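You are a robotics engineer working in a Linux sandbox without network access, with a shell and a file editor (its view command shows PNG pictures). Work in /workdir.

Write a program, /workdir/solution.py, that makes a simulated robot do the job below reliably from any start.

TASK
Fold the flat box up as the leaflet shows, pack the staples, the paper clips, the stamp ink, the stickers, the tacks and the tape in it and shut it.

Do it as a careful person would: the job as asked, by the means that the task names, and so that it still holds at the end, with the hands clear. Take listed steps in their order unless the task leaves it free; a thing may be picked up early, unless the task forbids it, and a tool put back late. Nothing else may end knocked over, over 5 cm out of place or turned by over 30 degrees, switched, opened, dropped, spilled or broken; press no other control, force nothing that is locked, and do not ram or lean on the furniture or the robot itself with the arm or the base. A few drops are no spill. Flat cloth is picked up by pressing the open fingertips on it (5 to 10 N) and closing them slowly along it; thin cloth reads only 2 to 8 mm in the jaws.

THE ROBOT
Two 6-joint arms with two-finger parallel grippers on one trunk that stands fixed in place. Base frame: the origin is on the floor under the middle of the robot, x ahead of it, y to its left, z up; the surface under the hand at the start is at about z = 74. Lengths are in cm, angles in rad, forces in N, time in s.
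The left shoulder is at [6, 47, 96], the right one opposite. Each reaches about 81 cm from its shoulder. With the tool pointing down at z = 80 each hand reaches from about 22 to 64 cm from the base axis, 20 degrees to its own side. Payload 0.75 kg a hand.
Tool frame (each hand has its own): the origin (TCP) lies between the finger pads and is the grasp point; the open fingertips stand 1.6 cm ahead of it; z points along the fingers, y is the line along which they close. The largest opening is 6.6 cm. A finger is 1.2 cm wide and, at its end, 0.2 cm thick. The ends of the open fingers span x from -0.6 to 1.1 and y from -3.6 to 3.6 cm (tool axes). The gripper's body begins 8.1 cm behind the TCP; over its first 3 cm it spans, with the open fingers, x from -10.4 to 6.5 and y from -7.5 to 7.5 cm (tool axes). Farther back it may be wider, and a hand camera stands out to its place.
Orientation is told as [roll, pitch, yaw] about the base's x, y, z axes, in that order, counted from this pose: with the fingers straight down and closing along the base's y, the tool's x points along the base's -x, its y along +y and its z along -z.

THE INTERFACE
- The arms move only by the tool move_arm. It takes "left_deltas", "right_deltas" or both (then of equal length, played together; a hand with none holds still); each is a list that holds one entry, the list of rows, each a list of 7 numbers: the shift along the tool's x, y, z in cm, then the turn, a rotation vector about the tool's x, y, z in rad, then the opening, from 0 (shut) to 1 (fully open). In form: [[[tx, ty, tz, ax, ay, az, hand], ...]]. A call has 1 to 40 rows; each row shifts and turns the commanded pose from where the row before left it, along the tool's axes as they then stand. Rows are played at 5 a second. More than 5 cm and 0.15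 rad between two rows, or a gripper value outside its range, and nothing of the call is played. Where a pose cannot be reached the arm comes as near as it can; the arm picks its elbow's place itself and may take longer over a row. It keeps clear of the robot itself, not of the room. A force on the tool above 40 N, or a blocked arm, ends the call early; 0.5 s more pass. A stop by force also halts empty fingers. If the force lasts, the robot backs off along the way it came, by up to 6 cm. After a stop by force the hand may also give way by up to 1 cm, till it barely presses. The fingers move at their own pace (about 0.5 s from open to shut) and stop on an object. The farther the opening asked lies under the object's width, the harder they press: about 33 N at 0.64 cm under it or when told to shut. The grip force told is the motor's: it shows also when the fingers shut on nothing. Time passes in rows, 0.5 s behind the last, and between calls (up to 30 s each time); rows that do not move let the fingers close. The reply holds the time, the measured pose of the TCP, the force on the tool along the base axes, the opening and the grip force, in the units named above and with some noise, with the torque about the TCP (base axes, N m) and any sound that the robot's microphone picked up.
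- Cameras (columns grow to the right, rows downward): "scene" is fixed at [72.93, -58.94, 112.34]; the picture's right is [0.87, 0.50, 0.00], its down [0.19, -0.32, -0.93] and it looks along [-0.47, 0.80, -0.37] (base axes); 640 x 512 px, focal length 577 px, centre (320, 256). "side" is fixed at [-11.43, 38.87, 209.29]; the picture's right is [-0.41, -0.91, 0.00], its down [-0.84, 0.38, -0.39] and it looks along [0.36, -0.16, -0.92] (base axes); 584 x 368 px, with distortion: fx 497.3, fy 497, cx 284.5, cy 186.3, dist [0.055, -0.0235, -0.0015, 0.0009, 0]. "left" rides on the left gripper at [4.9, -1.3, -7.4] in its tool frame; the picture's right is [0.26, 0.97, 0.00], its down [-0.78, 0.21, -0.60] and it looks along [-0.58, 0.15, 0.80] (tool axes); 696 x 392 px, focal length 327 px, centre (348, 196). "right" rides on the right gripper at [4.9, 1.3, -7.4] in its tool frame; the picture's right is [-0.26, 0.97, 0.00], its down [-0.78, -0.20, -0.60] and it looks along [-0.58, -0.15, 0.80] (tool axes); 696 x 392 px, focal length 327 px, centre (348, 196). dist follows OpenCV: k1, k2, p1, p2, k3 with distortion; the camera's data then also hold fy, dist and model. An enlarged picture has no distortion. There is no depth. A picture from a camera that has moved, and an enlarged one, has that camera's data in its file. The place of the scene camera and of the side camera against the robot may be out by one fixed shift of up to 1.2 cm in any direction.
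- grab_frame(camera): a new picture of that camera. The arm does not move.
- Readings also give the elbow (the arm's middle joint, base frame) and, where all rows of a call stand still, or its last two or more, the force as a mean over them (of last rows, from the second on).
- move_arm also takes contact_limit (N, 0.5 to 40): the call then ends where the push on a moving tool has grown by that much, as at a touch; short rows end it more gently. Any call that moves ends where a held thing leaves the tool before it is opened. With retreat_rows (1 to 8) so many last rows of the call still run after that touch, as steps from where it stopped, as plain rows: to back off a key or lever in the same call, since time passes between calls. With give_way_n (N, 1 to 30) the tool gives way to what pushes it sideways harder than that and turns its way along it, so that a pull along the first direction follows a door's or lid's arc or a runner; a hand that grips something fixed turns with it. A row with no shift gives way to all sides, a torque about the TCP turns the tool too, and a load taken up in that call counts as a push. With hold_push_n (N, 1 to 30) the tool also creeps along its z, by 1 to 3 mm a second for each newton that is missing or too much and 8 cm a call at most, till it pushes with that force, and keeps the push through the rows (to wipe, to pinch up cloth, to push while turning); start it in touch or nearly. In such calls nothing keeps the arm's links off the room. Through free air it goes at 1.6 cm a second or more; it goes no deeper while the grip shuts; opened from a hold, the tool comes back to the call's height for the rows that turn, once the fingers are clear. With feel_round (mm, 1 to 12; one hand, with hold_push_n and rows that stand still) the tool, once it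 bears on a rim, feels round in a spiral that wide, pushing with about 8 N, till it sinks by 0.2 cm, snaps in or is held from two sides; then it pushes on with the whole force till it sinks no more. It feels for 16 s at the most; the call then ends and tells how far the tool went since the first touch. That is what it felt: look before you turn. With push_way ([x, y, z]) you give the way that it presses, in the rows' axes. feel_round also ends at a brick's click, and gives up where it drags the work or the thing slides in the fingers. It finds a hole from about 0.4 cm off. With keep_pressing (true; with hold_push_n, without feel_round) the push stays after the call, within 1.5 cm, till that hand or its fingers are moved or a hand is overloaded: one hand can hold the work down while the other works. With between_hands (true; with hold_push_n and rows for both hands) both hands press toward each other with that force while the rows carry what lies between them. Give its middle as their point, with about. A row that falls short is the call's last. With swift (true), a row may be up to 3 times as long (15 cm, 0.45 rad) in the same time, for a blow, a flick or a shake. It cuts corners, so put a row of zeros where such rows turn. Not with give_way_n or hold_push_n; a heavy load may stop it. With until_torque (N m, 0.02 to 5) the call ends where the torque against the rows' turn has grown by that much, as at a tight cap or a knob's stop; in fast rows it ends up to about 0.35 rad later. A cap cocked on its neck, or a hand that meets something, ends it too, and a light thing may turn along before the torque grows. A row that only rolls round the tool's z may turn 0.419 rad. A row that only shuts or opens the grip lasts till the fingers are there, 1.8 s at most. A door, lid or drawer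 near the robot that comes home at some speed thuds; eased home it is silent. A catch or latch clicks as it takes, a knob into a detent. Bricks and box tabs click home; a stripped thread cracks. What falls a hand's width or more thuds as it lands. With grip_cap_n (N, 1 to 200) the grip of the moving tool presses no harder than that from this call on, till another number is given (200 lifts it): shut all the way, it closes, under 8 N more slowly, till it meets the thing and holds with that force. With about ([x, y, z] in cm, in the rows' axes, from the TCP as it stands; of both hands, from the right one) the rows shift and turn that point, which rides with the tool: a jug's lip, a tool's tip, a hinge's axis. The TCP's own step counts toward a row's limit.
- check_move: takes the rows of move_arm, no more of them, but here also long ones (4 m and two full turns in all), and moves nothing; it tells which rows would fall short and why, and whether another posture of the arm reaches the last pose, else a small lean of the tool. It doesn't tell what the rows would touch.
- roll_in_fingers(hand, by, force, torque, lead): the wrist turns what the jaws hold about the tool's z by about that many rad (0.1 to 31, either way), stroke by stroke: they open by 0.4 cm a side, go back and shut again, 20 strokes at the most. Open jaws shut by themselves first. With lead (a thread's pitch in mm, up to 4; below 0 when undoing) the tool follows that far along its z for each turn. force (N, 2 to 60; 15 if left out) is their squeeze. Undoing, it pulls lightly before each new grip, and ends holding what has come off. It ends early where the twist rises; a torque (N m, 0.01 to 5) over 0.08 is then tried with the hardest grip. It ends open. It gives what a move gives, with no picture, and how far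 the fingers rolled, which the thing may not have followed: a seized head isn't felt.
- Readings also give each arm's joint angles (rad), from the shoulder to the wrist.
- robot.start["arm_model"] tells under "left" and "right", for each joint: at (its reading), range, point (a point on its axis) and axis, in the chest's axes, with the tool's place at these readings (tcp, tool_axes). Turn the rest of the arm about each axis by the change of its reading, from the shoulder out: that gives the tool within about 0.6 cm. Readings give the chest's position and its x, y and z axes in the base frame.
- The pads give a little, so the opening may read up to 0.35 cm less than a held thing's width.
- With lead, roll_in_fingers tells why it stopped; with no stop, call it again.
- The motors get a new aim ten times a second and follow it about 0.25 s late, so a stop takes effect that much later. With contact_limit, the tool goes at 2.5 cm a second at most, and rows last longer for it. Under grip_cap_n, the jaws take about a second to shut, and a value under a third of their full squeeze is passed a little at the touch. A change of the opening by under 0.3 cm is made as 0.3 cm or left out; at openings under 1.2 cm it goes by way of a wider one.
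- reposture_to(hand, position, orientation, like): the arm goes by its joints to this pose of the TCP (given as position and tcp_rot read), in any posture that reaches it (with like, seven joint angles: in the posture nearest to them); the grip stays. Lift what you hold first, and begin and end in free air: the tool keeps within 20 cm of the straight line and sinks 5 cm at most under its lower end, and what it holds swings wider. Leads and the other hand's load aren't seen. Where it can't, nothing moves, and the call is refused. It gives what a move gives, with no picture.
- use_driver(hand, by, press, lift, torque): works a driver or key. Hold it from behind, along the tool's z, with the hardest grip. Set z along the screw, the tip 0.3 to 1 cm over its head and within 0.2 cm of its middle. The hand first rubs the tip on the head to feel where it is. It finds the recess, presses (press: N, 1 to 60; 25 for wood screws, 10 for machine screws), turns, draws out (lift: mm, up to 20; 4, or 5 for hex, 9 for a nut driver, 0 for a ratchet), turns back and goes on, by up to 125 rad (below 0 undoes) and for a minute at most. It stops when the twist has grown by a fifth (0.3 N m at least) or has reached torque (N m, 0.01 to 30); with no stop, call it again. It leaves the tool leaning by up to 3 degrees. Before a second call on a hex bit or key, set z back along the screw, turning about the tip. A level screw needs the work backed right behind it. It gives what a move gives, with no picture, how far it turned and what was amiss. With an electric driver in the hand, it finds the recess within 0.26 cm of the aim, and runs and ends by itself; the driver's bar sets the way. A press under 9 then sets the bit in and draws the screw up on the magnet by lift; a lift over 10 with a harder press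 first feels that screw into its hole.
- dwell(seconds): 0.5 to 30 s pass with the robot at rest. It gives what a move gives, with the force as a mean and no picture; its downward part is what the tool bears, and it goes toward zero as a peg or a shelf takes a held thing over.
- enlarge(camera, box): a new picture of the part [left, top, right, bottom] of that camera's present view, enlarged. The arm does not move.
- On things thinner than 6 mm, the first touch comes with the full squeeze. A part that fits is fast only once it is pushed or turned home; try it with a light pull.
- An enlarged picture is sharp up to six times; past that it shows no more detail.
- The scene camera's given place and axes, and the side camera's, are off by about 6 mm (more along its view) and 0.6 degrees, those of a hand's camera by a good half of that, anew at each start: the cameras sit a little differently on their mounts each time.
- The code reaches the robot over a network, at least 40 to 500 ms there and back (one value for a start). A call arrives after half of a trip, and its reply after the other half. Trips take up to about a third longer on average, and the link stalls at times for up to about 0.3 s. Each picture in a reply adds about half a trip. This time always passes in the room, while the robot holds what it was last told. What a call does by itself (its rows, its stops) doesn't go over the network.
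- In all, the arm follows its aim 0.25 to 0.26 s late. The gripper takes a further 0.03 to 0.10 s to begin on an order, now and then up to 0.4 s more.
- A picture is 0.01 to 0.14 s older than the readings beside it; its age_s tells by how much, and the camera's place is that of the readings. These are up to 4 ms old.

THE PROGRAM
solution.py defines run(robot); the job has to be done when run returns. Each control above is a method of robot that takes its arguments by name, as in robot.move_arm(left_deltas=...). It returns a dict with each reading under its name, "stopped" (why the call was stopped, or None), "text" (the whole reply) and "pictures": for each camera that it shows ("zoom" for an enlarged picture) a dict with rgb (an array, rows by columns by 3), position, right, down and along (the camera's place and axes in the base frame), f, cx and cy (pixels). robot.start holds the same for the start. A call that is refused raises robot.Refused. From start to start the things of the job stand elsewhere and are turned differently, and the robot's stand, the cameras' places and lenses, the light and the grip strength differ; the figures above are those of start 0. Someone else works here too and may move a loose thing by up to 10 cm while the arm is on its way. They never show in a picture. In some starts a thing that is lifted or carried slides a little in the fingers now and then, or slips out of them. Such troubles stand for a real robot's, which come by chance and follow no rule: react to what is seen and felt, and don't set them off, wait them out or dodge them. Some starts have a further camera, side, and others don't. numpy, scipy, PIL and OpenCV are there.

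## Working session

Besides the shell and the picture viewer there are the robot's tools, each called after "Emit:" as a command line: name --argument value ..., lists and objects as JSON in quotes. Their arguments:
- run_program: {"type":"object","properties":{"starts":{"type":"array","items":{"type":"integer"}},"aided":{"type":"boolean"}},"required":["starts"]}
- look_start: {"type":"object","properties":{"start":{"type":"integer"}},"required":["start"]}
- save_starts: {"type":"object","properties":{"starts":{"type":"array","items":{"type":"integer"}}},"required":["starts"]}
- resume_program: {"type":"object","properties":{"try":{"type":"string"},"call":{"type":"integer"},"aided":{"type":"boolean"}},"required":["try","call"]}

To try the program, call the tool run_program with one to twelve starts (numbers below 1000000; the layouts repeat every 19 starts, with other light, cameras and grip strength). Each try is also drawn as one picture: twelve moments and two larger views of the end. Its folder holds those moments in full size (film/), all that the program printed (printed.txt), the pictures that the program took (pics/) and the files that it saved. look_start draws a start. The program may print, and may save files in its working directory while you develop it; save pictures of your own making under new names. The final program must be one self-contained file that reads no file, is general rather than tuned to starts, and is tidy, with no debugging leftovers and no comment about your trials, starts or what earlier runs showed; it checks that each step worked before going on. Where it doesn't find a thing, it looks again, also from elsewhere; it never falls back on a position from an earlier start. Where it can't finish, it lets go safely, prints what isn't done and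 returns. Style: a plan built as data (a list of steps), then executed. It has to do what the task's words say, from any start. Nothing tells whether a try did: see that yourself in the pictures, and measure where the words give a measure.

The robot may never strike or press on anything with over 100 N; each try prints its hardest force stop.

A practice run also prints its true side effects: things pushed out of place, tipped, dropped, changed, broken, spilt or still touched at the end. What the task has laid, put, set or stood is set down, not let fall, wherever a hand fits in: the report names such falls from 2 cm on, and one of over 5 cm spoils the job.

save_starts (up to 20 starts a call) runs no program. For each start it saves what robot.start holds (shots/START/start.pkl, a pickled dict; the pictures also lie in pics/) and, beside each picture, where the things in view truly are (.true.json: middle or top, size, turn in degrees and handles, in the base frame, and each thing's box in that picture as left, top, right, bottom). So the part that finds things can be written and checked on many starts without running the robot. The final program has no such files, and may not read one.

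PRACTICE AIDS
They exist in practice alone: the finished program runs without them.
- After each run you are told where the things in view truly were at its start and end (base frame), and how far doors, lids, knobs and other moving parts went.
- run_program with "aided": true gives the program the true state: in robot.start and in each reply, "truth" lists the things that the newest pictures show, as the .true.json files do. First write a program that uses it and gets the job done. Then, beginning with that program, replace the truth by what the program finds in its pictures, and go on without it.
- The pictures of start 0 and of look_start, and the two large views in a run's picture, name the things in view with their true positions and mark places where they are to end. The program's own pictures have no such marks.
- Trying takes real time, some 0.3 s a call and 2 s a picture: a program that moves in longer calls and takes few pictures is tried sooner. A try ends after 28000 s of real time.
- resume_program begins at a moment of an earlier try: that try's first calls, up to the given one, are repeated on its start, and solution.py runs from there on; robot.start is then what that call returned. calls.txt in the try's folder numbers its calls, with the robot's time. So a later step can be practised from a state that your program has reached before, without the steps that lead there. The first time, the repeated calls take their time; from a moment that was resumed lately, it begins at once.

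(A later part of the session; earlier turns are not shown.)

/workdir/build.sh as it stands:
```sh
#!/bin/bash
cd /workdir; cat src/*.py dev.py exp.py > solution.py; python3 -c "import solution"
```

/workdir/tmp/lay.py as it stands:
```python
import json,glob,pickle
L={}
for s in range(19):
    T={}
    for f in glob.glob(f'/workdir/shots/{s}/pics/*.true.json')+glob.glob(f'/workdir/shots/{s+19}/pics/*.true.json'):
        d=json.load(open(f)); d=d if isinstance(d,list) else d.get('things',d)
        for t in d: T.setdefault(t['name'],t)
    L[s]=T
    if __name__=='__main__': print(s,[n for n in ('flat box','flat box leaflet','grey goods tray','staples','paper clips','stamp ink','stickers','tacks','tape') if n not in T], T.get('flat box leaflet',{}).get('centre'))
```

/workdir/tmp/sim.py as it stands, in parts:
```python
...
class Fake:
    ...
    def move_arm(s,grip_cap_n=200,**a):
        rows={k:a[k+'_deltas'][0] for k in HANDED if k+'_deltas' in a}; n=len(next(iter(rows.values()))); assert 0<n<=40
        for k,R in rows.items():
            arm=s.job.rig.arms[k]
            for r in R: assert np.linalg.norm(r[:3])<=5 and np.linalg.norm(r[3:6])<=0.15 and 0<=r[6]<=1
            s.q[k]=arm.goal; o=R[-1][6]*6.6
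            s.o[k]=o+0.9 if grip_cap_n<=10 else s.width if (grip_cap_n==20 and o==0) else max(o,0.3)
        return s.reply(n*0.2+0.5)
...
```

```bash
cd /workdir && cat src/80*
```

```text
# ---------------------------------------------------------------- the steps

class Job:
    """The robot and all that is known of the things."""

    def __init__(self, robot):
        self.rig = Rig(robot)
        self.left, self.right, self.room = self.rig.left, self.rig.right, self.rig.room
        self.box, self.views, self.goods = None, [], {}

    @property
    def above(self):
        return self.box.above if self.box else TABLE + 14

    def let_go(self):
        """Opens the fingers and draws both hands out of the work; a thing that is still held is set down first."""
        for arm in (self.right, self.left):
            arm.push = Arm.push
            try:
                point, axes = forward(arm.side, arm.goal)
                if arm.carrying and arm.reading("opening") > 1.5:
                    arm.move((np.r_[point[:2], TABLE + 2], axes), contact_limit=8)
                    point = arm.pose()[0]
                arm.carrying = False
                if point[2] < self.above + 6:
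                    arm.grip(max(arm.opening, min(arm.reading("opening") + 2, SPAN)), grip_cap_n=200)
                    arm.move(backed(forward(arm.side, arm.goal), 6))
                arm.park(self.above)
            except Trouble:
                arm.resync()


class Step:
    """Something to get done: what the hands need room for, how it is looked at, when it is done, and one try at it."""

    tries, tried, touched = 4, 0, False

    def needs(self, box):
        return []

    def look(self, job):
        pass


class FindBlank(Step):
    name, tries = "find the flat box", 3

    def done(self, job):
        return job.box is not None

    def attempt(self, job):
        job.views = [overlook(arm, *OVERLOOKS[arm.side][self.tried]) for arm in (job.left, job.right)]
        scene = View(job.rig.robot.grab_frame(camera="scene")["pictures"]["scene"])
        box, fit = max(map(spot_blank, [*job.views, scene]), key=lambda found: found[1])
        if fit < 0.3:
            raise Trouble("the flat box is not in view")
        job.room.leaflet = leaning_board(box.edges()[0][:, 0].max() - 1, box.origin[1] + 6, 0, 25)
        job.right.park()
        matches = []
        for arm in (job.left, job.right):
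            for q in lookouts(arm, box, 6):
                view = look_from(arm, q, box.above)
                rim = lock_on_blank(view, spot_blank(view, box)[0])
                job.views.append(view)
                if len(rim[0]) > 25:
                    matches.append((view, rim))
                    misfits = calibrate(job.rig, box, matches)
            arm.park()
        if len(matches) > 7 and misfits.max() > 1.5:
            del matches[int(misfits.argmax())]
            misfits = calibrate(job.rig, box, matches)
        log('misfits',misfits,[len(m[1][0]) for m in matches])
        if len(matches) < 7 or misfits.max() > 2.0:
            raise Trouble("the pictures of the flat box do not agree")
        job.box = box


class FindSurroundings(Step):
    name, tries = "find the leaflet and the tray", 3

    def done(self, job):
        return job.room.table is not None

    def attempt(self, job):
        box, room = job.box, job.room
        foot = room.leaflet[0] + [0, (0, -12, 12)[self.tried], 0]
        places = stations(job.left, [foot + [6, 0, 9]], (34, 42), box.above, list(product(range(-60, 61, 15), (-25, -10), (0,))))
        places.sort(key=lambda q: forward("left", q)[0][1])
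        job.views += [look_from(job.left, places[int(share * len(places))], box.above) for share in (0.05, 0.5, 0.95) if places]
        job.left.park()
        job.views.append(overlook(job.right, *OVERLOOKS["right"][1 + self.tried]))
        job.right.park()
        for view in job.views:
            view.point, view.axes = view.arm.camera(view.joints)
        room.tray, leaflet = find_tray(job.views), find_leaflet(box, job.views)
        if room.tray is None or (leaflet is None and self.tried < self.tries - 1):
            raise Trouble("the tray or the leaflet is not in view")
        room.leaflet = leaflet or room.leaflet
        corners = [room.tray[0] + room.tray[1][:, :2] @ (TRAY_HALF * signs) for signs in product((1, -1), repeat=2)]
        corners += [leaflet[0] + k * 20 * leaflet[1][:, 1] + 12 * X for k in (1, -1) if leaflet]
        room.table, job.views = ConvexHull(np.r_[corners, box.edges()[0]][:, :2]).equations, []


class Raise(Step):
    """Creases a flap and leaves it standing."""

    tries, press = 9, 12
    FLAPS = {  # A place on the crease, the way out, the width; the angle that is enough, and how far it is bent for that.
        "left side": ((-10.15, 0), (-1, 0), 5.35, 83, 154),
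        "right side": ((10.15, 0), (1, 0), 5.35, 83, 154),
        "inner wall": ((0, -14.65), (0, -1), 5.15, 10, 40),
        "left lid wing": ((-9.7, 23), (-1, 0), 4.55, 87, 164),
        "right lid wing": ((9.7, 23), (1, 0), 4.55, 87, 164),
        "lid flap": ((0, 30.45), (0, 1), 4.5, 50, 106),
    }

    def __init__(self, flap):
        self.name, self.flap = f"raise the {flap}", flap
        *self.shape, self.enough, self.to = self.FLAPS[flap]

    def angle(self, box):
        return box.bend[self.flap] if box.bend[self.flap] > 12 else 0

    def needs(self, box):
        return [("left", [Flap(box, *self.shape, sense).key_poses(self.angle(box)) for sense in (1, -1)])]

    def look(self, job):
        inspect(job.left, job.box, [self.flap], [self.flap] * self.touched)

    def done(self, job):
        return job.box.bend[self.flap] >= self.enough

    def attempt(self, job):
        box, arm, angle = job.box, job.left, self.angle(job.box)
        flap = min((Flap(box, *self.shape, sense) for sense in (1, -1)), key=lambda flap: arm.effort(flap.key_poses(angle)))
        flap.press, hinge = self.press, flap.hinge.copy()
        flap.name,flap.hinge0=self.flap,hinge.copy() #dev
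        arm.begin(flap.key_poses(angle), SPAN, box.above)
        if angle > self.enough - 12:
            self.to += 5
        reached = lever(arm, flap, angle, 0.4) if angle < 30 else fold(arm, flap, angle, 0.4, self.to)
        self.press, box.origin = flap.press, box.at(flap.hinge - hinge)
        box.bend[self.flap] = max(rest_after(reached or 0), angle)


class MakeWay(Raise):
    """Raises a flap before its turn if the box cannot otherwise be slid to where a later step needs it."""

    def __init__(self, flap, later):
        super().__init__(flap)
        self.later, self.wanted = later, None

    def look(self, job):
        if self.wanted is None:
            self.wanted = best_places(job.room, job.box, [self.later])[1].max(initial=-1) < 0.8
        if self.wanted:
            super().look(job)

    def needs(self, box):
        return super().needs(box) if self.wanted else []

    def done(self, job):
        return not self.wanted or super().done(job)


class TurnEar(Step):
    def __init__(self, hand, end):
        self.ear, self.side, self.signs = f"{hand} {end} ear", f"{hand} side", (HANDED[hand], -1 if end == "front" else 1)
        self.name = f"turn in the {self.ear}"

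    def needs(self, box):
        upright = box.in_state(box.state)
        upright.bend[self.side] = max(upright.bend[self.side], 78)
        return [("left", [ear_path(upright, *self.signs, sense)[::4] for sense in (1, -1)])]

    def look(self, job):
        inspect(job.left, job.box, [self.ear], [self.ear, self.side])

    def done(self, job):
        return job.box.bend[self.ear] > 70

    def attempt(self, job):
        box, arm = job.box, job.left
        sense = min((1, -1), key=lambda k: arm.effort(ear_path(box, *self.signs, k)[::4]))
        path = ear_path(box, *self.signs, sense)
        arm.begin(path, 4.5, box.above)
        pinch(arm, path[0], 4.5)
        arm.move(*path[1:], turn=0.147)
        arm.hold(3)
        arm.move(*[on_ear(box, *self.signs, sense, a, 80) for a in np.linspace(154, 90, 7)[1:]], on_ear(box, *self.signs, sense, 90, 92), turn=0.147)
        arm.grip(3.0)
        box.bend[self.ear] = 86


class RollFrontWall(Step):
    """The left hand holds the box down while the right one rolls the front wall over the ears; then the left one presses it shut."""

    name, closed = "roll the front wall over the ears", False

    def needs(self, box):
        return [("left", [[on_floor(box, 0, 3.5, -X)]]), ("right", [roll_path(box)[1::3]]), ("left", [[astride_front(box, 7, -8, 2, SPAN)]])]

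    def look(self, job):
        inspect(job.left, job.box, ["front wall"], ["front wall", "wall top", "inner wall"] * self.touched)

    def done(self, job):
        return self.closed and job.box.bend["front wall"] > 75

    def attempt(self, job):
        box, left, right = job.box, job.left, job.right
        *path, lifted, away = roll_path(box)
        left.begin([on_floor(box, 0, 3.5, -X)], SPAN, box.above)
        hold_down(left, on_floor(box, 0, 3.5, -X), 18)
        left.push = Arm.push
        right.begin(path, 0, box.above)
        right.move(path[0])
        right.settle()
        right.move(*path[1:-5], step=1.5)
        say('up',right,box) #dev
        for pose, down in zip(path[-5:], (1, 3, 5, 6, 6)):
            right.push = (-Z * down, 0.0)
            right.move(pose, step=0.7)
            say('roll',right,box) #dev
        box.bend.update({"front wall": 90, "wall top": 85, "inner wall": 90})
        down = [astride_front(box, 7, -7.7, z, SPAN) for z in (6.5, 2.2)]
        left.begin(down, SPAN, box.above - 1)
        left.move(*down)
        say('down',left,box) #dev
        left.move(astride_front(box, 7, -8.1, 2, 3.0), step=0.5)
        right.push = Arm.push
        say('3.0',left,box) #dev
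        right.move(lifted, away)
        left.move(astride_front(box, 7, -8.35, 2, 1.4), step=0.4)
        left.grip(0)
        say('pinched',left,box) #dev
        self.closed = 0.5 < left.reading("opening") < 1.6
        right.park(box.above)
        if self.closed:
            left.grip(1.5)
            seat_tabs(left, box, 7, 16)
        else:
            box.bend.update({"front wall": 52, "wall top": 15, "inner wall": 75})
        left.grip(4)


class ClickTabs(Step):
    name = "click the inner wall's tabs home"
    PLACES = ((0, 12), (5.6, 14), (-5.6, 14), (0, 18))

    def needs(self, box):
        return [("left", [[astride_front(box, u, -8.35, 0.8, 3, lean) for u, lean in self.PLACES[:3]]])]

    def look(self, job):
        if self.tried and not self.done(job):
            inspect(job.left, job.box, ["front wall"], ["front wall"])

    def done(self, job):
        return job.rig.clicks >= 2

    def attempt(self, job):
        box, arm, (u, lean) = job.box, job.left, self.PLACES[self.tried]
        arm.begin([astride_front(box, u, -8.35, 0.8, 0)], 3.5, box.above)
        seat_tabs(arm, box, u, lean)
        arm.grip(3.5)


class Pack(Step):
    """Sets one of the goods in the box; what the left hand cannot reach, the right one first brings nearer."""

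    tries = 7

    def __init__(self, good):
        self.name, self.good = f"pack the {good}", good

    def needs(self, box):
        slot = box.at(*GOODS[self.good][2], CARD)
        return [("left", [[backed(pose, 9), pose] for pose in (grasp(slot, box.yaw + turn, 0, 5) for turn in (0, 180))])]

    def others(self, job):
        return [good for good in job.goods.values() if good.name != self.good]

    def spot(self, job, view):
        """Notes the goods that a picture shows well; tells whether this step's own is among them."""
        seen = {name: spot_good(job.room, job.box, view, name) for name in GOODS}
        job.goods.update({name: found[0] for name, found in seen.items() if found and found[1] > 0.72})
        log('[',seen[self.good] and f'{seen[self.good][1]:.2f}',']',end=' ')
        return seen[self.good] is not None and seen[self.good][1] > 0.72

    def look_at(self, job, place, turn):
        arm = job.left if np.linalg.norm((place - SHOULDER["left"])[:2]) < 59 else job.right
        (job.right if arm is job.left else job.left).park(job.above)
        places = stations(arm, [place], (22, 27) if turn == 0 else (30, 36), job.above)

        def cost(q):
            away, eye = np.abs(q - arm.goal).max(), arm.camera(q - arm.offset)[0]
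            return 0.3 * away + 2 * (turn > 0 and away < 0.4) - 3 * unit(eye - place)[2]

        return bool(places) and self.spot(job, look_from(arm, min(places, key=cost), job.above))

    def look(self, job):
        if not self.touched:
            inspect(job.left, job.box, ["base"])
        last = job.goods[self.good].place if self.good in job.goods else job.room.tray[0]
        tray, box = job.room.tray[0], job.box.origin
        around = [last, last, box, (box + tray) / 2, tray, box + 14 * X, box - 14 * X, tray + 14 * X, tray - 14 * X, tray - 14 * Y, box + 20 * Y]
        for turn, place in enumerate(around):
            if self.look_at(job, place, turn):
                found = job.goods[self.good].place
                if np.linalg.norm(found - place) < 6 or self.look_at(job, found, 0):
                    return
        job.goods.pop(self.good, None)
        raise Trouble(f"the {self.good} cannot be found")

    def done(self, job):
        return job.goods[self.good].inside(job.box)

    def attempt(self, job):
        good, others = job.goods[self.good], self.others(job)
        direct = packing(job.rig, job.box, good, others)
        arm, other = (job.left, job.right) if direct else (job.right, job.left)
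        taking, putting, width = direct or handing(job.rig, job.box, good, others)
        other.park(job.above)
        arm.begin([backed(taking, 6), taking], SPAN, job.above)
        arm.move((*backed(taking, 5)[:2], SPAN))
        arm.settle()
        if not self.spot(job, arm.picture()) or np.linalg.norm(job.goods[self.good].place - good.place) > 1.0:
            return
        arm.move(backed((taking[0] + job.goods[self.good].place - good.place, *taking[1:]), 3))
        take(arm, (taking[0] + job.goods[self.good].place - good.place, *taking[1:]), width)
        job.goods[self.good].place = good.place + (putting[0] - taking[0]) * [1, 1, 0]
        put(arm, putting, width, job.above if direct else TABLE + 8)


class StandLid(Step):
    """The right hand holds the box while the left one lifts the lid by a wing and then carries it over from behind."""

    name, tries = "stand the back wall up with the lid", 3
    SCOOP = ((8, 0, 40), (18, 2, 40), (30, 4, 35), (46, 8, 25), (62, 12, 15), (78, 16, 10), (88, 22, 10), (90, 34, 10))

    @staticmethod
    def holds(box):
        return [[backed(pose, 7), pose] for pose in (on_side(box, -1, -3, 45, sense) for sense in (1, -1))]

    @staticmethod
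    def lifts(box):
        return [[on_wing(box, 1, lift, sense) for lift in range(0, 71, 10)] for sense in (1, -1)]

    def scoops(self, box):
        paths = [[behind_lid(box, *state, sense) for state in self.SCOOP] for sense in (1, -1)]
        return [[(path[0][0] + box.axes @ [0, 3.5, 0.3], *path[0][1:]), *path] for path in paths]

    def needs(self, box):
        return [("right", self.holds(box)), ("left", [path[::2] for path in self.lifts(box)]), ("left", [path[::2] for path in self.scoops(box)])]

    def look(self, job):
        inspect(job.left, job.box, ["lid", "left side"], ["back wall", "lid"] * self.touched)

    def done(self, job):
        return job.box.bend["back wall"] > 35

    def attempt(self, job):
        box, left, right = job.box, job.left, job.right
        hold = right.easiest(self.holds(box))
        right.begin(hold, 3.5, TABLE + 14)
        right.move((*hold[0][:2], 3.5))
        pinch(right, hold[1], 3.5)
        if box.bend["back wall"] < 15:
            lift = left.easiest(self.lifts(box))
            left.begin([backed(lift[0], 5), *lift], 3.5, TABLE + 12)
            left.move((*backed(lift[0], 5)[:2], 3.5))
            pinch(left, lift[0], 3.5)
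            left.move(*lift)
            left.hold(4)
            left.move(*lift[-2:2:-1])
            left.grip(3.5)
            left.move(backed(lift[3][:2], 6))
            say('lifted',left,box) #dev
        scoop = left.easiest(self.scoops(box))
        left.begin(scoop, 0, TABLE + 19)
        left.move(*scoop)
        left.hold(4)
        left.move(*scoop[-2:3:-1])
        left.shift(box.axes @ [0, 4, 4])
        box.bend.update({"back wall": 53, "lid": 14})
        right.grip(3.5)
        right.move(hold[0][:2])
        right.park(TABLE + 14)


class ShutLid(Step):
    """The left hand brings the lid down while the right one tucks its flap in behind the front wall."""

    name = "shut the lid"
    OVER = ((40, 12), (45, 20), (55, 35), (70, 42), (85, 50), (90, 58), (90, 68))

    def overs(self, box):
        paths = [[astride_lid(box, *state, sense) for state in self.OVER] for sense in (1, -1)]
        return [[(path[0][0] + box.axes @ [0, 9, 0], *path[0][1:]), *path] for path in paths]

    @staticmethod
    def tucks(box):
        return [[from_front(box, place, sense) for place in ((-11, 5), (-9.1, 3.5), (-12.5, 10), (-6.9, 6.4))] for sense in (1, -1)]

    def needs(self, box):
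        return [("left", [path[::2] for path in self.overs(box)]), ("right", self.tucks(box))]

    def look(self, job):
        inspect(job.left, job.box, ["lid", "front wall"], ["back wall", "lid"] * self.touched)

    def done(self, job):
        return job.box.bend["back wall"] > 80 and job.box.bend["lid"] > 84

    def attempt(self, job):
        box, left, right = job.box, job.left, job.right
        tucks, overs = self.tucks(box), self.overs(box)
        tuck, over = right.easiest(tucks), left.easiest(overs)
        front, back = 1 if tuck is tucks[0] else -1, 1 if over is overs[0] else -1
        right.begin(tuck, 0, TABLE + 10)
        right.move(tuck[0])
        right.settle()
        right.move(tuck[1])
        left.begin(over, SPAN, box.above)
        left.move(over[0])
        left.settle()
        left.move(*over[1:])
        right.move(*[from_front(box, place, front) for place in ((-12, 5.5), (-12.5, 10), on_flap(68, 35))])
        right.settle()
        say('ready',right,box) #dev
        right.move(*[from_front(box, on_flap(68, bend), front) for bend in (60, 75, 90, 102, 113)], step=0.5)
        say('in',right,box) #dev
        angles = np.linspace(68, 81, 13)[1:]
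        job.rig.together([astride_lid(box, 90, angle + 1, back) for angle in angles],
                         [from_front(box, np.clip(on_flap(angle, 113), [-9, 6.4], [-6.9, 99]), front) for angle in angles])
        say('down',right,box) #dev
        right.move(from_front(box, (-12, 9), front))
        left.move(astride_lid(box, 90, 93, back), step=0.4)
        left.hold(3)
        say('home',left,box) #dev
        left.move(astride_lid(box, 90, 50, back))
        box.bend.update({"back wall": 90, "lid": 90, "lid flap": 87})
        left.rise(TABLE + 15)
        right.park(TABLE + 12)
        left.hold(5)
```

```bash
cd /workdir && sed -i 's/else max(o,0.3)/else max(o,0.8)/' tmp/sim.py && ./build.sh && python3 tmp/sim.py 11 14 13 4
```

```text
11: done t=942 cpu=11 
   turn in the right front ear: [43. 24. -3.] -> [38. 24. -4.] m0.3 -> 2.8 stapl:r[30  0] stapl:l[43 19] paper:r[30  0] paper:l[32 20] stamp:r[30  0] stamp:l[38 25] stick:r[30  0] stick:l[44 24] tacks:l[32 25] tape:r[31  0] tape:l[38 20]
   worst {}
14: done t=972 cpu=13 
   raise the left side: [ 26.  30. -18.] -> [39. 49. -5.] m-5.3 -> 1.1 
   turn in the right back ear: [41. 49. -5.] -> [36. 49. -3.] m-0.9 -> 4.0 
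   roll the front wall over the ears: [36. 49. -3.] -> [35. 28. -1.] m-inf -> 0.0 
   raise the left lid wing: [35. 28. -1.] -> [36. 40. -4.] m-1.5 -> 0.8 [36. 40. -4.] -> [38. 41. -2.] m0.8 -> 1.3 
   raise the right lid wing: [40. 41. -2.] -> [34. 33.  6.] m-1.8 -> 4.0 stapl:r[26  3] stapl:l[38 28] paper:r[26  3] paper:l[27 27] stamp:r[26  3] stamp:l[32 33] stick:l[37 33] tacks:l[26 32] tape:l[32 28] 
   stand the back wall up with the lid: [32. 30.  6.] -> [35. 22. 10.] m-inf -> 1.6
   worst {}
13: done t=989 cpu=10 
   raise the right side: [52. 32. 21.] -> [43. 43.  7.] m-inf -> 4.0 
   raise the left side: [41. 43.  7.] -> [44. 43.  7.] m0.4 -> 4.1 
   roll the front wall over the ears: [46. 44.  7.] -> [44. 20.  3.] m-inf -> 1.3 stapl:r[40  0] stapl:l[50 14] paper:r[40  0] paper:l[39 14] stamp:r[40  0] stamp:l[44 20] stick:r[40  0] stick:l[50 20] tacks:r[39 -2] tacks:l[38 20] tape:r[40  0] tape:l[45 15]
   worst {}
4: done t=1012 cpu=15 
   raise the right lid wing: [28. 21. 12.] -> [34. 29.  4.] m0.1 -> 3.3 
   raise the left side: [31. 29.  4.] -> [ 38.  47. -19.] m-5.0 -> 0.5 
   turn in the right back ear: [ 40.  46. -19.] -> [ 34.  44. -13.] m-0.5 -> 4.2 
   roll the front wall over the ears: [ 34.  44. -13.] -> [37. 24. -2.] m-inf -> 1.2 
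   raise the left lid wing: [37. 24. -2.] -> [ 31.  24. -16.] m0.7 -> 1.1 stapl:r[28 -1] stapl:l[37 17] paper:l[27 20] stamp:r[28 -1] stamp:l[34 24] stick:r[28 -1] stick:l[39 22] tacks:r[28 -1] tacks:l[28 25] tape:r[28 -1] tape:l[32 19] 
   stand the back wall up with the lid: [ 33.  21. -16.] -> [36. 20.  9.] m-4.4 -> 2.3
   worst {('turn in the left front ear', 'room'): -0.3, ('pack the paper clips', 'room'): -1.4}
```

Emit:
run_program --starts '[11,14,13]' --aided true

```text
start 11: the program ran to its end; ended at 809 s after 351 calls; force stops 0; side effects: none; picture: runs/095_start11/film.png
truly, at the start (base frame, cm): flat box middle [42.7, 23.6, 74.1], turned -3.0 degrees; staples middle [33.3, -20.1, 75.3], turned -22.0 degrees; flat box inside top [42.7, 23.8, 74.3], turned -3.0 degrees; paper clips middle [41.3, -23.9, 75.4], turned -29.0 degrees; stamp ink middle [36.6, -13.1, 75.7], turned -23.0 degrees; stickers middle [44.6, -16.8, 75.3], turned -27.0 degrees; tacks middle [39.9, -6.0, 75.4], turned -20.0 degrees; tape middle [47.9, -9.7, 75.3], turned -28.0 degrees; grey goods tray middle [40.6, -14.9, 74.6], turned -25.0 degrees; flat box left front ear middle [29.3, 13.0, 74.1], turned to -0.0 degrees (shut 90.0, open 0.0); flat box inner wall middle [41.8, 6.4, 74.1], turned to -0.0 degrees (shut 90.0, open 0.0); flat box wall top middle [41.9, 9.3, 74.1], turned to -0.0 degrees (shut 90.0, open 0.0); flat box front wall middle [42.1, 12.3, 74.1], turned to -0.0 degrees (shut 90.0, open 0.0); flat box left side middle [29.9, 24.3, 74.1], turned to 0.0 degrees (shut 90.0, open 0.0); flat box right front ear middle [54.9, 11.7, 74.1], turned to -0.0 degrees (shut 90.0, open 0.0); flat box left back ear middle [30.5, 35.5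, 74.1], turned to 0.0 degrees (shut 90.0, open 0.0)
truly, at the end (base frame, cm): flat box middle [50.5, 37.6, 74.1], turned 3.0 degrees; staples middle [33.3, -20.1, 75.3], turned -22.0 degrees; flat box inside top [50.5, 37.8, 74.3], turned 3.0 degrees; paper clips middle [41.3, -23.9, 75.4], turned -29.0 degrees; stamp ink middle [36.6, -13.1, 75.7], turned -23.0 degrees; stickers middle [44.6, -16.8, 75.3], turned -27.0 degrees; tacks middle [39.9, -6.0, 75.4], turned -20.0 degrees; tape middle [47.9, -9.7, 75.3], turned -28.0 degrees; flat box left side middle [40.4, 37.1, 76.8], turned to 91.2 degrees (shut 90.0, open 0.0); flat box left back ear middle [38.4, 47.8, 76.8], turned to -29.2 degrees (shut 90.0, open 0.0); flat box left front ear middle [43.8, 28.8, 76.7], turned to 87.0 degrees (shut 90.0, open 0.0); grey goods tray middle [40.6, -14.9, 74.6], turned -25.0 degrees; flat box back wall middle [49.9, 48.9, 74.1], turned to -0.0 degrees (shut 90.0, open 0.0); flat box left lid wing middle [37.5, 59.4, 74.2], turned to 0.1 degrees (shut 90.0, open 0.0); flat box front wall middle [51.1, 26.3, 74.2], turned to 0.1 degrees (shut 90.0, open 0.0); flat box wall top middle [51.2, 23.3, 74.2], turned to -0.1 degrees (shut 90.0, open 0.0)
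truly, parts that move: flat box left front ear turns from 90 (shut) to 0 (open) degrees: -0 at the start, -65.9 to 151.5 on the way, 87 at the end; flat box inner wall turns from 90 (shut) to 0 (open) degrees: -0 at the start, -0 to -0 on the way, -0 at the end; flat box wall top turns from 90 (shut) to 0 (open) degrees: -0 at the start, -0.1 to -0 on the way, -0.1 at the end; flat box front wall turns from 90 (shut) to 0 (open) degrees: -0 at the start, -0.1 to 0.4 on the way, 0.1 at the end; flat box left side turns from 90 (shut) to 0 (open) degrees: 0 at the start, 0 to 157.1 on the way, 91.2 at the end; flat box right front ear turns from 90 (shut) to 0 (open) degrees: -0 at the start, -78.9 to 3 on the way, 2.5 at the end; flat box left back ear turns from 90 (shut) to 0 (open) degrees: 0 at the start, -65.9 to 0.2 on the way, -29.2 at the end; flat box back wall turns from 90 (shut) to 0 (open) degrees: -0 at the start, -0.3 to 0.3 on the way, -0 at the end

start 14: the program ran to its end; ended at 1033 s after 513 calls; force stops 5, the hardest at 45 N; side effects: none; picture: runs/095_start14/film.png
truly, at the start (base frame, cm): flat box middle [28.2, 28.9, 74.1], turned -18.0 degrees; staples middle [40.4, -17.6, 75.3], turned 46.0 degrees; flat box inside top [28.3, 29.1, 74.3], turned -18.0 degrees; paper clips middle [46.8, -11.6, 75.4], turned 39.0 degrees; stamp ink middle [35.1, -11.8, 75.7], turned 45.0 degrees; stickers middle [41.5, -5.9, 75.3], turned 41.0 degrees; tacks middle [29.8, -6.1, 75.4], turned 48.0 degrees; tape middle [36.2, -0.1, 75.3], turned 40.0 degrees; flat box right side middle [40.4, 25.0, 74.1], turned to 0.0 degrees (shut 90.0, open 0.0); flat box right front ear middle [36.9, 14.3, 74.1], turned to -0.0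 degrees (shut 90.0, open 0.0); flat box front wall middle [24.7, 18.1, 74.1], turned to -0.0 degrees (shut 90.0, open 0.0); flat box wall top middle [23.8, 15.3, 74.1], turned to -0.0 degrees (shut 90.0, open 0.0); flat box inner wall middle [22.9, 12.5, 74.1], turned to -0.0 degrees (shut 90.0, open 0.0); flat box right back ear middle [43.9, 35.7, 74.1], turned to 0.0 degrees (shut 90.0, open 0.0); flat box leaflet middle [58.7, 34.9, 87.3], turned -95.0 degrees; flat box back wall middle [31.7, 39.7, 74.1], turned to -0.0 degrees (shut 90.0, open 0.0)
truly, at the end (base frame, cm): flat box middle [33.3, 22.1, 74.1], turned 15.0 degrees; staples middle [40.4, -17.6, 75.3], turned 46.0 degrees; flat box inside top [33.2, 22.2, 74.3], turned 15.0 degrees; paper clips middle [46.8, -11.6, 75.4], turned 39.0 degrees; stamp ink middle [35.1, -11.8, 75.7], turned 45.0 degrees; stickers middle [41.5, -5.9, 75.3], turned 41.0 degrees; tacks middle [29.8, -6.1, 75.4], turned 48.0 degrees; tape middle [36.2, -0.1, 75.3], turned 40.0 degrees; flat box right back ear middle [38.3, 32.3, 77.0], turned to 84.0 degrees (shut 90.0, open 0.0); flat box left back ear middle [23.6, 28.4, 77.3], turned to 85.7 degrees (shut 90.0, open 0.0); flat box lid middle [27.7, 43.5, 74.2], turned to -0.0 degrees (shut 90.0, open 0.0); flat box back wall middle [30.4, 33.0, 74.2], turned to 0.0 degrees (shut 90.0, open 0.0); flat box right lid wing middle [39.0, 46.8, 74.2], turned to 0.3 degrees (shut 90.0, open 0.0); flat box lid flap middle [25.1, 53.5, 74.2], turned to 0.5 degrees (shut 90.0, open 0.0); flat box left lid wing middle [16.3, 40.9, 74.2], turned to -0.0 degrees (shut 90.0, open 0.0); flat box right side middle [43.3, 24.7, 76.8], turned to 86.6 degrees (shut 90.0, open 0.0)
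truly, parts that move: flat box right side turns from 90 (shut) to 0 (open) degrees: 0 at the start, 0 to 149.4 on the way, 86.6 at the end; flat box right front ear turns from 90 (shut) to 0 (open) degrees: -0 at the start, -38.7 to 151.4 on the way, 86.9 at the end; flat box front wall turns from 90 (shut) to 0 (open) degrees: -0 at the start, -0.2 to 20.5 on the way, 5.3 at the end; flat box wall top turns from 90 (shut) to 0 (open) degrees: -0 at the start, -0 to 25.8 on the way, 12.4 at the end; flat box inner wall turns from 90 (shut) to 0 (open) degrees: -0 at the start, -0 to 154.8 on the way, 92.4 at the end; flat box right back ear turns from 90 (shut) to 0 (open) degrees: 0 at the start, -38.7 to 149.2 on the way, 84 at the end; flat box back wall turns from 90 (shut) to 0 (open) degrees: -0 at the start, -0.8 to 0.4 on the way, 0 at the end; flat box left side turns from 90 (shut) to 0 (open) degrees: 0 at the start, 0 to 151.9 on the way, 78.9 at the end

start 13: the program ran to its end; ended at 1243 s after 547 calls; force stops 3, the hardest at 46 N; side effects: none; picture: runs/095_start13/film.png
truly, at the start (base frame, cm): flat box middle [52.1, 31.9, 74.1], turned 21.0 degrees; staples middle [60.8, -20.1, 75.3], turned 78.0 degrees; flat box inside top [52.1, 32.1, 74.3], turned 21.0 degrees; paper clips middle [63.2, -11.6, 75.4], turned 71.0 degrees; stamp ink middle [53.3, -18.0, 75.7], turned 77.0 degrees; stickers middle [55.6, -9.5, 75.3], turned 73.0 degrees; tacks middle [45.8, -16.0, 75.4], turned 80.0 degrees; tape middle [48.1, -7.5, 75.3], turned 72.0 degrees; flat box left side middle [40.1, 27.4, 74.1], turned to 0.0 degrees (shut 90.0, open 0.0); flat box left front ear middle [44.2, 16.9, 74.1], turned to -0.0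 degrees (shut 90.0, open 0.0); flat box left back ear middle [36.1, 37.9, 74.1], turned to 0.0 degrees (shut 90.0, open 0.0); flat box front wall middle [56.2, 21.4, 74.1], turned to -0.0 degrees (shut 90.0, open 0.0); flat box wall top middle [57.2, 18.6, 74.1], turned to -0.0 degrees (shut 90.0, open 0.0); flat box inner wall middle [58.3, 15.8, 74.1], turned to -0.0 degrees (shut 90.0, open 0.0); flat box back wall middle [48.1, 42.5, 74.1], turned to -0.0 degrees (shut 90.0, open 0.0); flat box left lid wing middle [33.1, 48.7, 74.1], turned to 0.0 degrees (shut 90.0, open 0.0)
truly, at the end (base frame, cm): flat box middle [44.2, 19.3, 74.1], turned -2.0 degrees; staples middle [60.8, -20.1, 75.3], turned 78.0 degrees; flat box inside top [44.2, 19.4, 74.3], turned -2.0 degrees; paper clips middle [63.2, -11.6, 75.4], turned 71.0 degrees; stamp ink middle [53.3, -18.0, 75.7], turned 77.0 degrees; stickers middle [55.6, -9.5, 75.3], turned 73.0 degrees; tacks middle [45.8, -16.0, 75.4], turned 80.0 degrees; tape middle [48.1, -7.5, 75.3], turned 72.0 degrees; flat box left lid wing middle [33.2, 42.1, 74.2], turned to 1.3 degrees (shut 90.0, open 0.0); flat box left back ear middle [37.2, 28.1, 76.9], turned to 84.5 degrees (shut 90.0, open 0.0); flat box lid middle [45.0, 41.4, 74.2], turned to -0.0 degrees (shut 90.0, open 0.0); flat box back wall middle [44.6, 30.6, 74.2], turned to 0.0 degrees (shut 90.0, open 0.0); flat box left side middle [34.0, 19.6, 76.8], turned to 88.2 degrees (shut 90.0, open 0.0); flat box lid flap middle [45.3, 51.7, 74.2], turned to 0.5 degrees (shut 90.0, open 0.0); flat box right back ear middle [51.7, 27.6, 76.8], turned to 84.2 degrees (shut 90.0, open 0.0); flat box right lid wing middle [56.7, 41.3, 74.2], turned to 1.2 degrees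 (shut 90.0, open 0.0)
truly, parts that move: flat box left side turns from 90 (shut) to 0 (open) degrees: 0 at the start, 0 to 147.9 on the way, 88.2 at the end; flat box left front ear turns from 90 (shut) to 0 (open) degrees: -0 at the start, -27.6 to 146.4 on the way, 86 at the end; flat box left back ear turns from 90 (shut) to 0 (open) degrees: 0 at the start, -27.8 to 149.5 on the way, 84.5 at the end; flat box front wall turns from 90 (shut) to 0 (open) degrees: -0 at the start, -0.3 to 91.2 on the way, 52.3 at the end; flat box wall top turns from 90 (shut) to 0 (open) degrees: -0 at the start, -0.6 to 59 on the way, 30.1 at the end; flat box inner wall turns from 90 (shut) to 0 (open) degrees: -0 at the start, -0 to 136.3 on the way, 78.5 at the end; flat box back wall turns from 90 (shut) to 0 (open) degrees: -0 at the start, -0.7 to 0.7 on the way, 0 at the end; flat box left lid wing turns from 90 (shut) to 0 (open) degrees: 0 at the start, 0 to 1.3 on the way, 1.3 at the end
```

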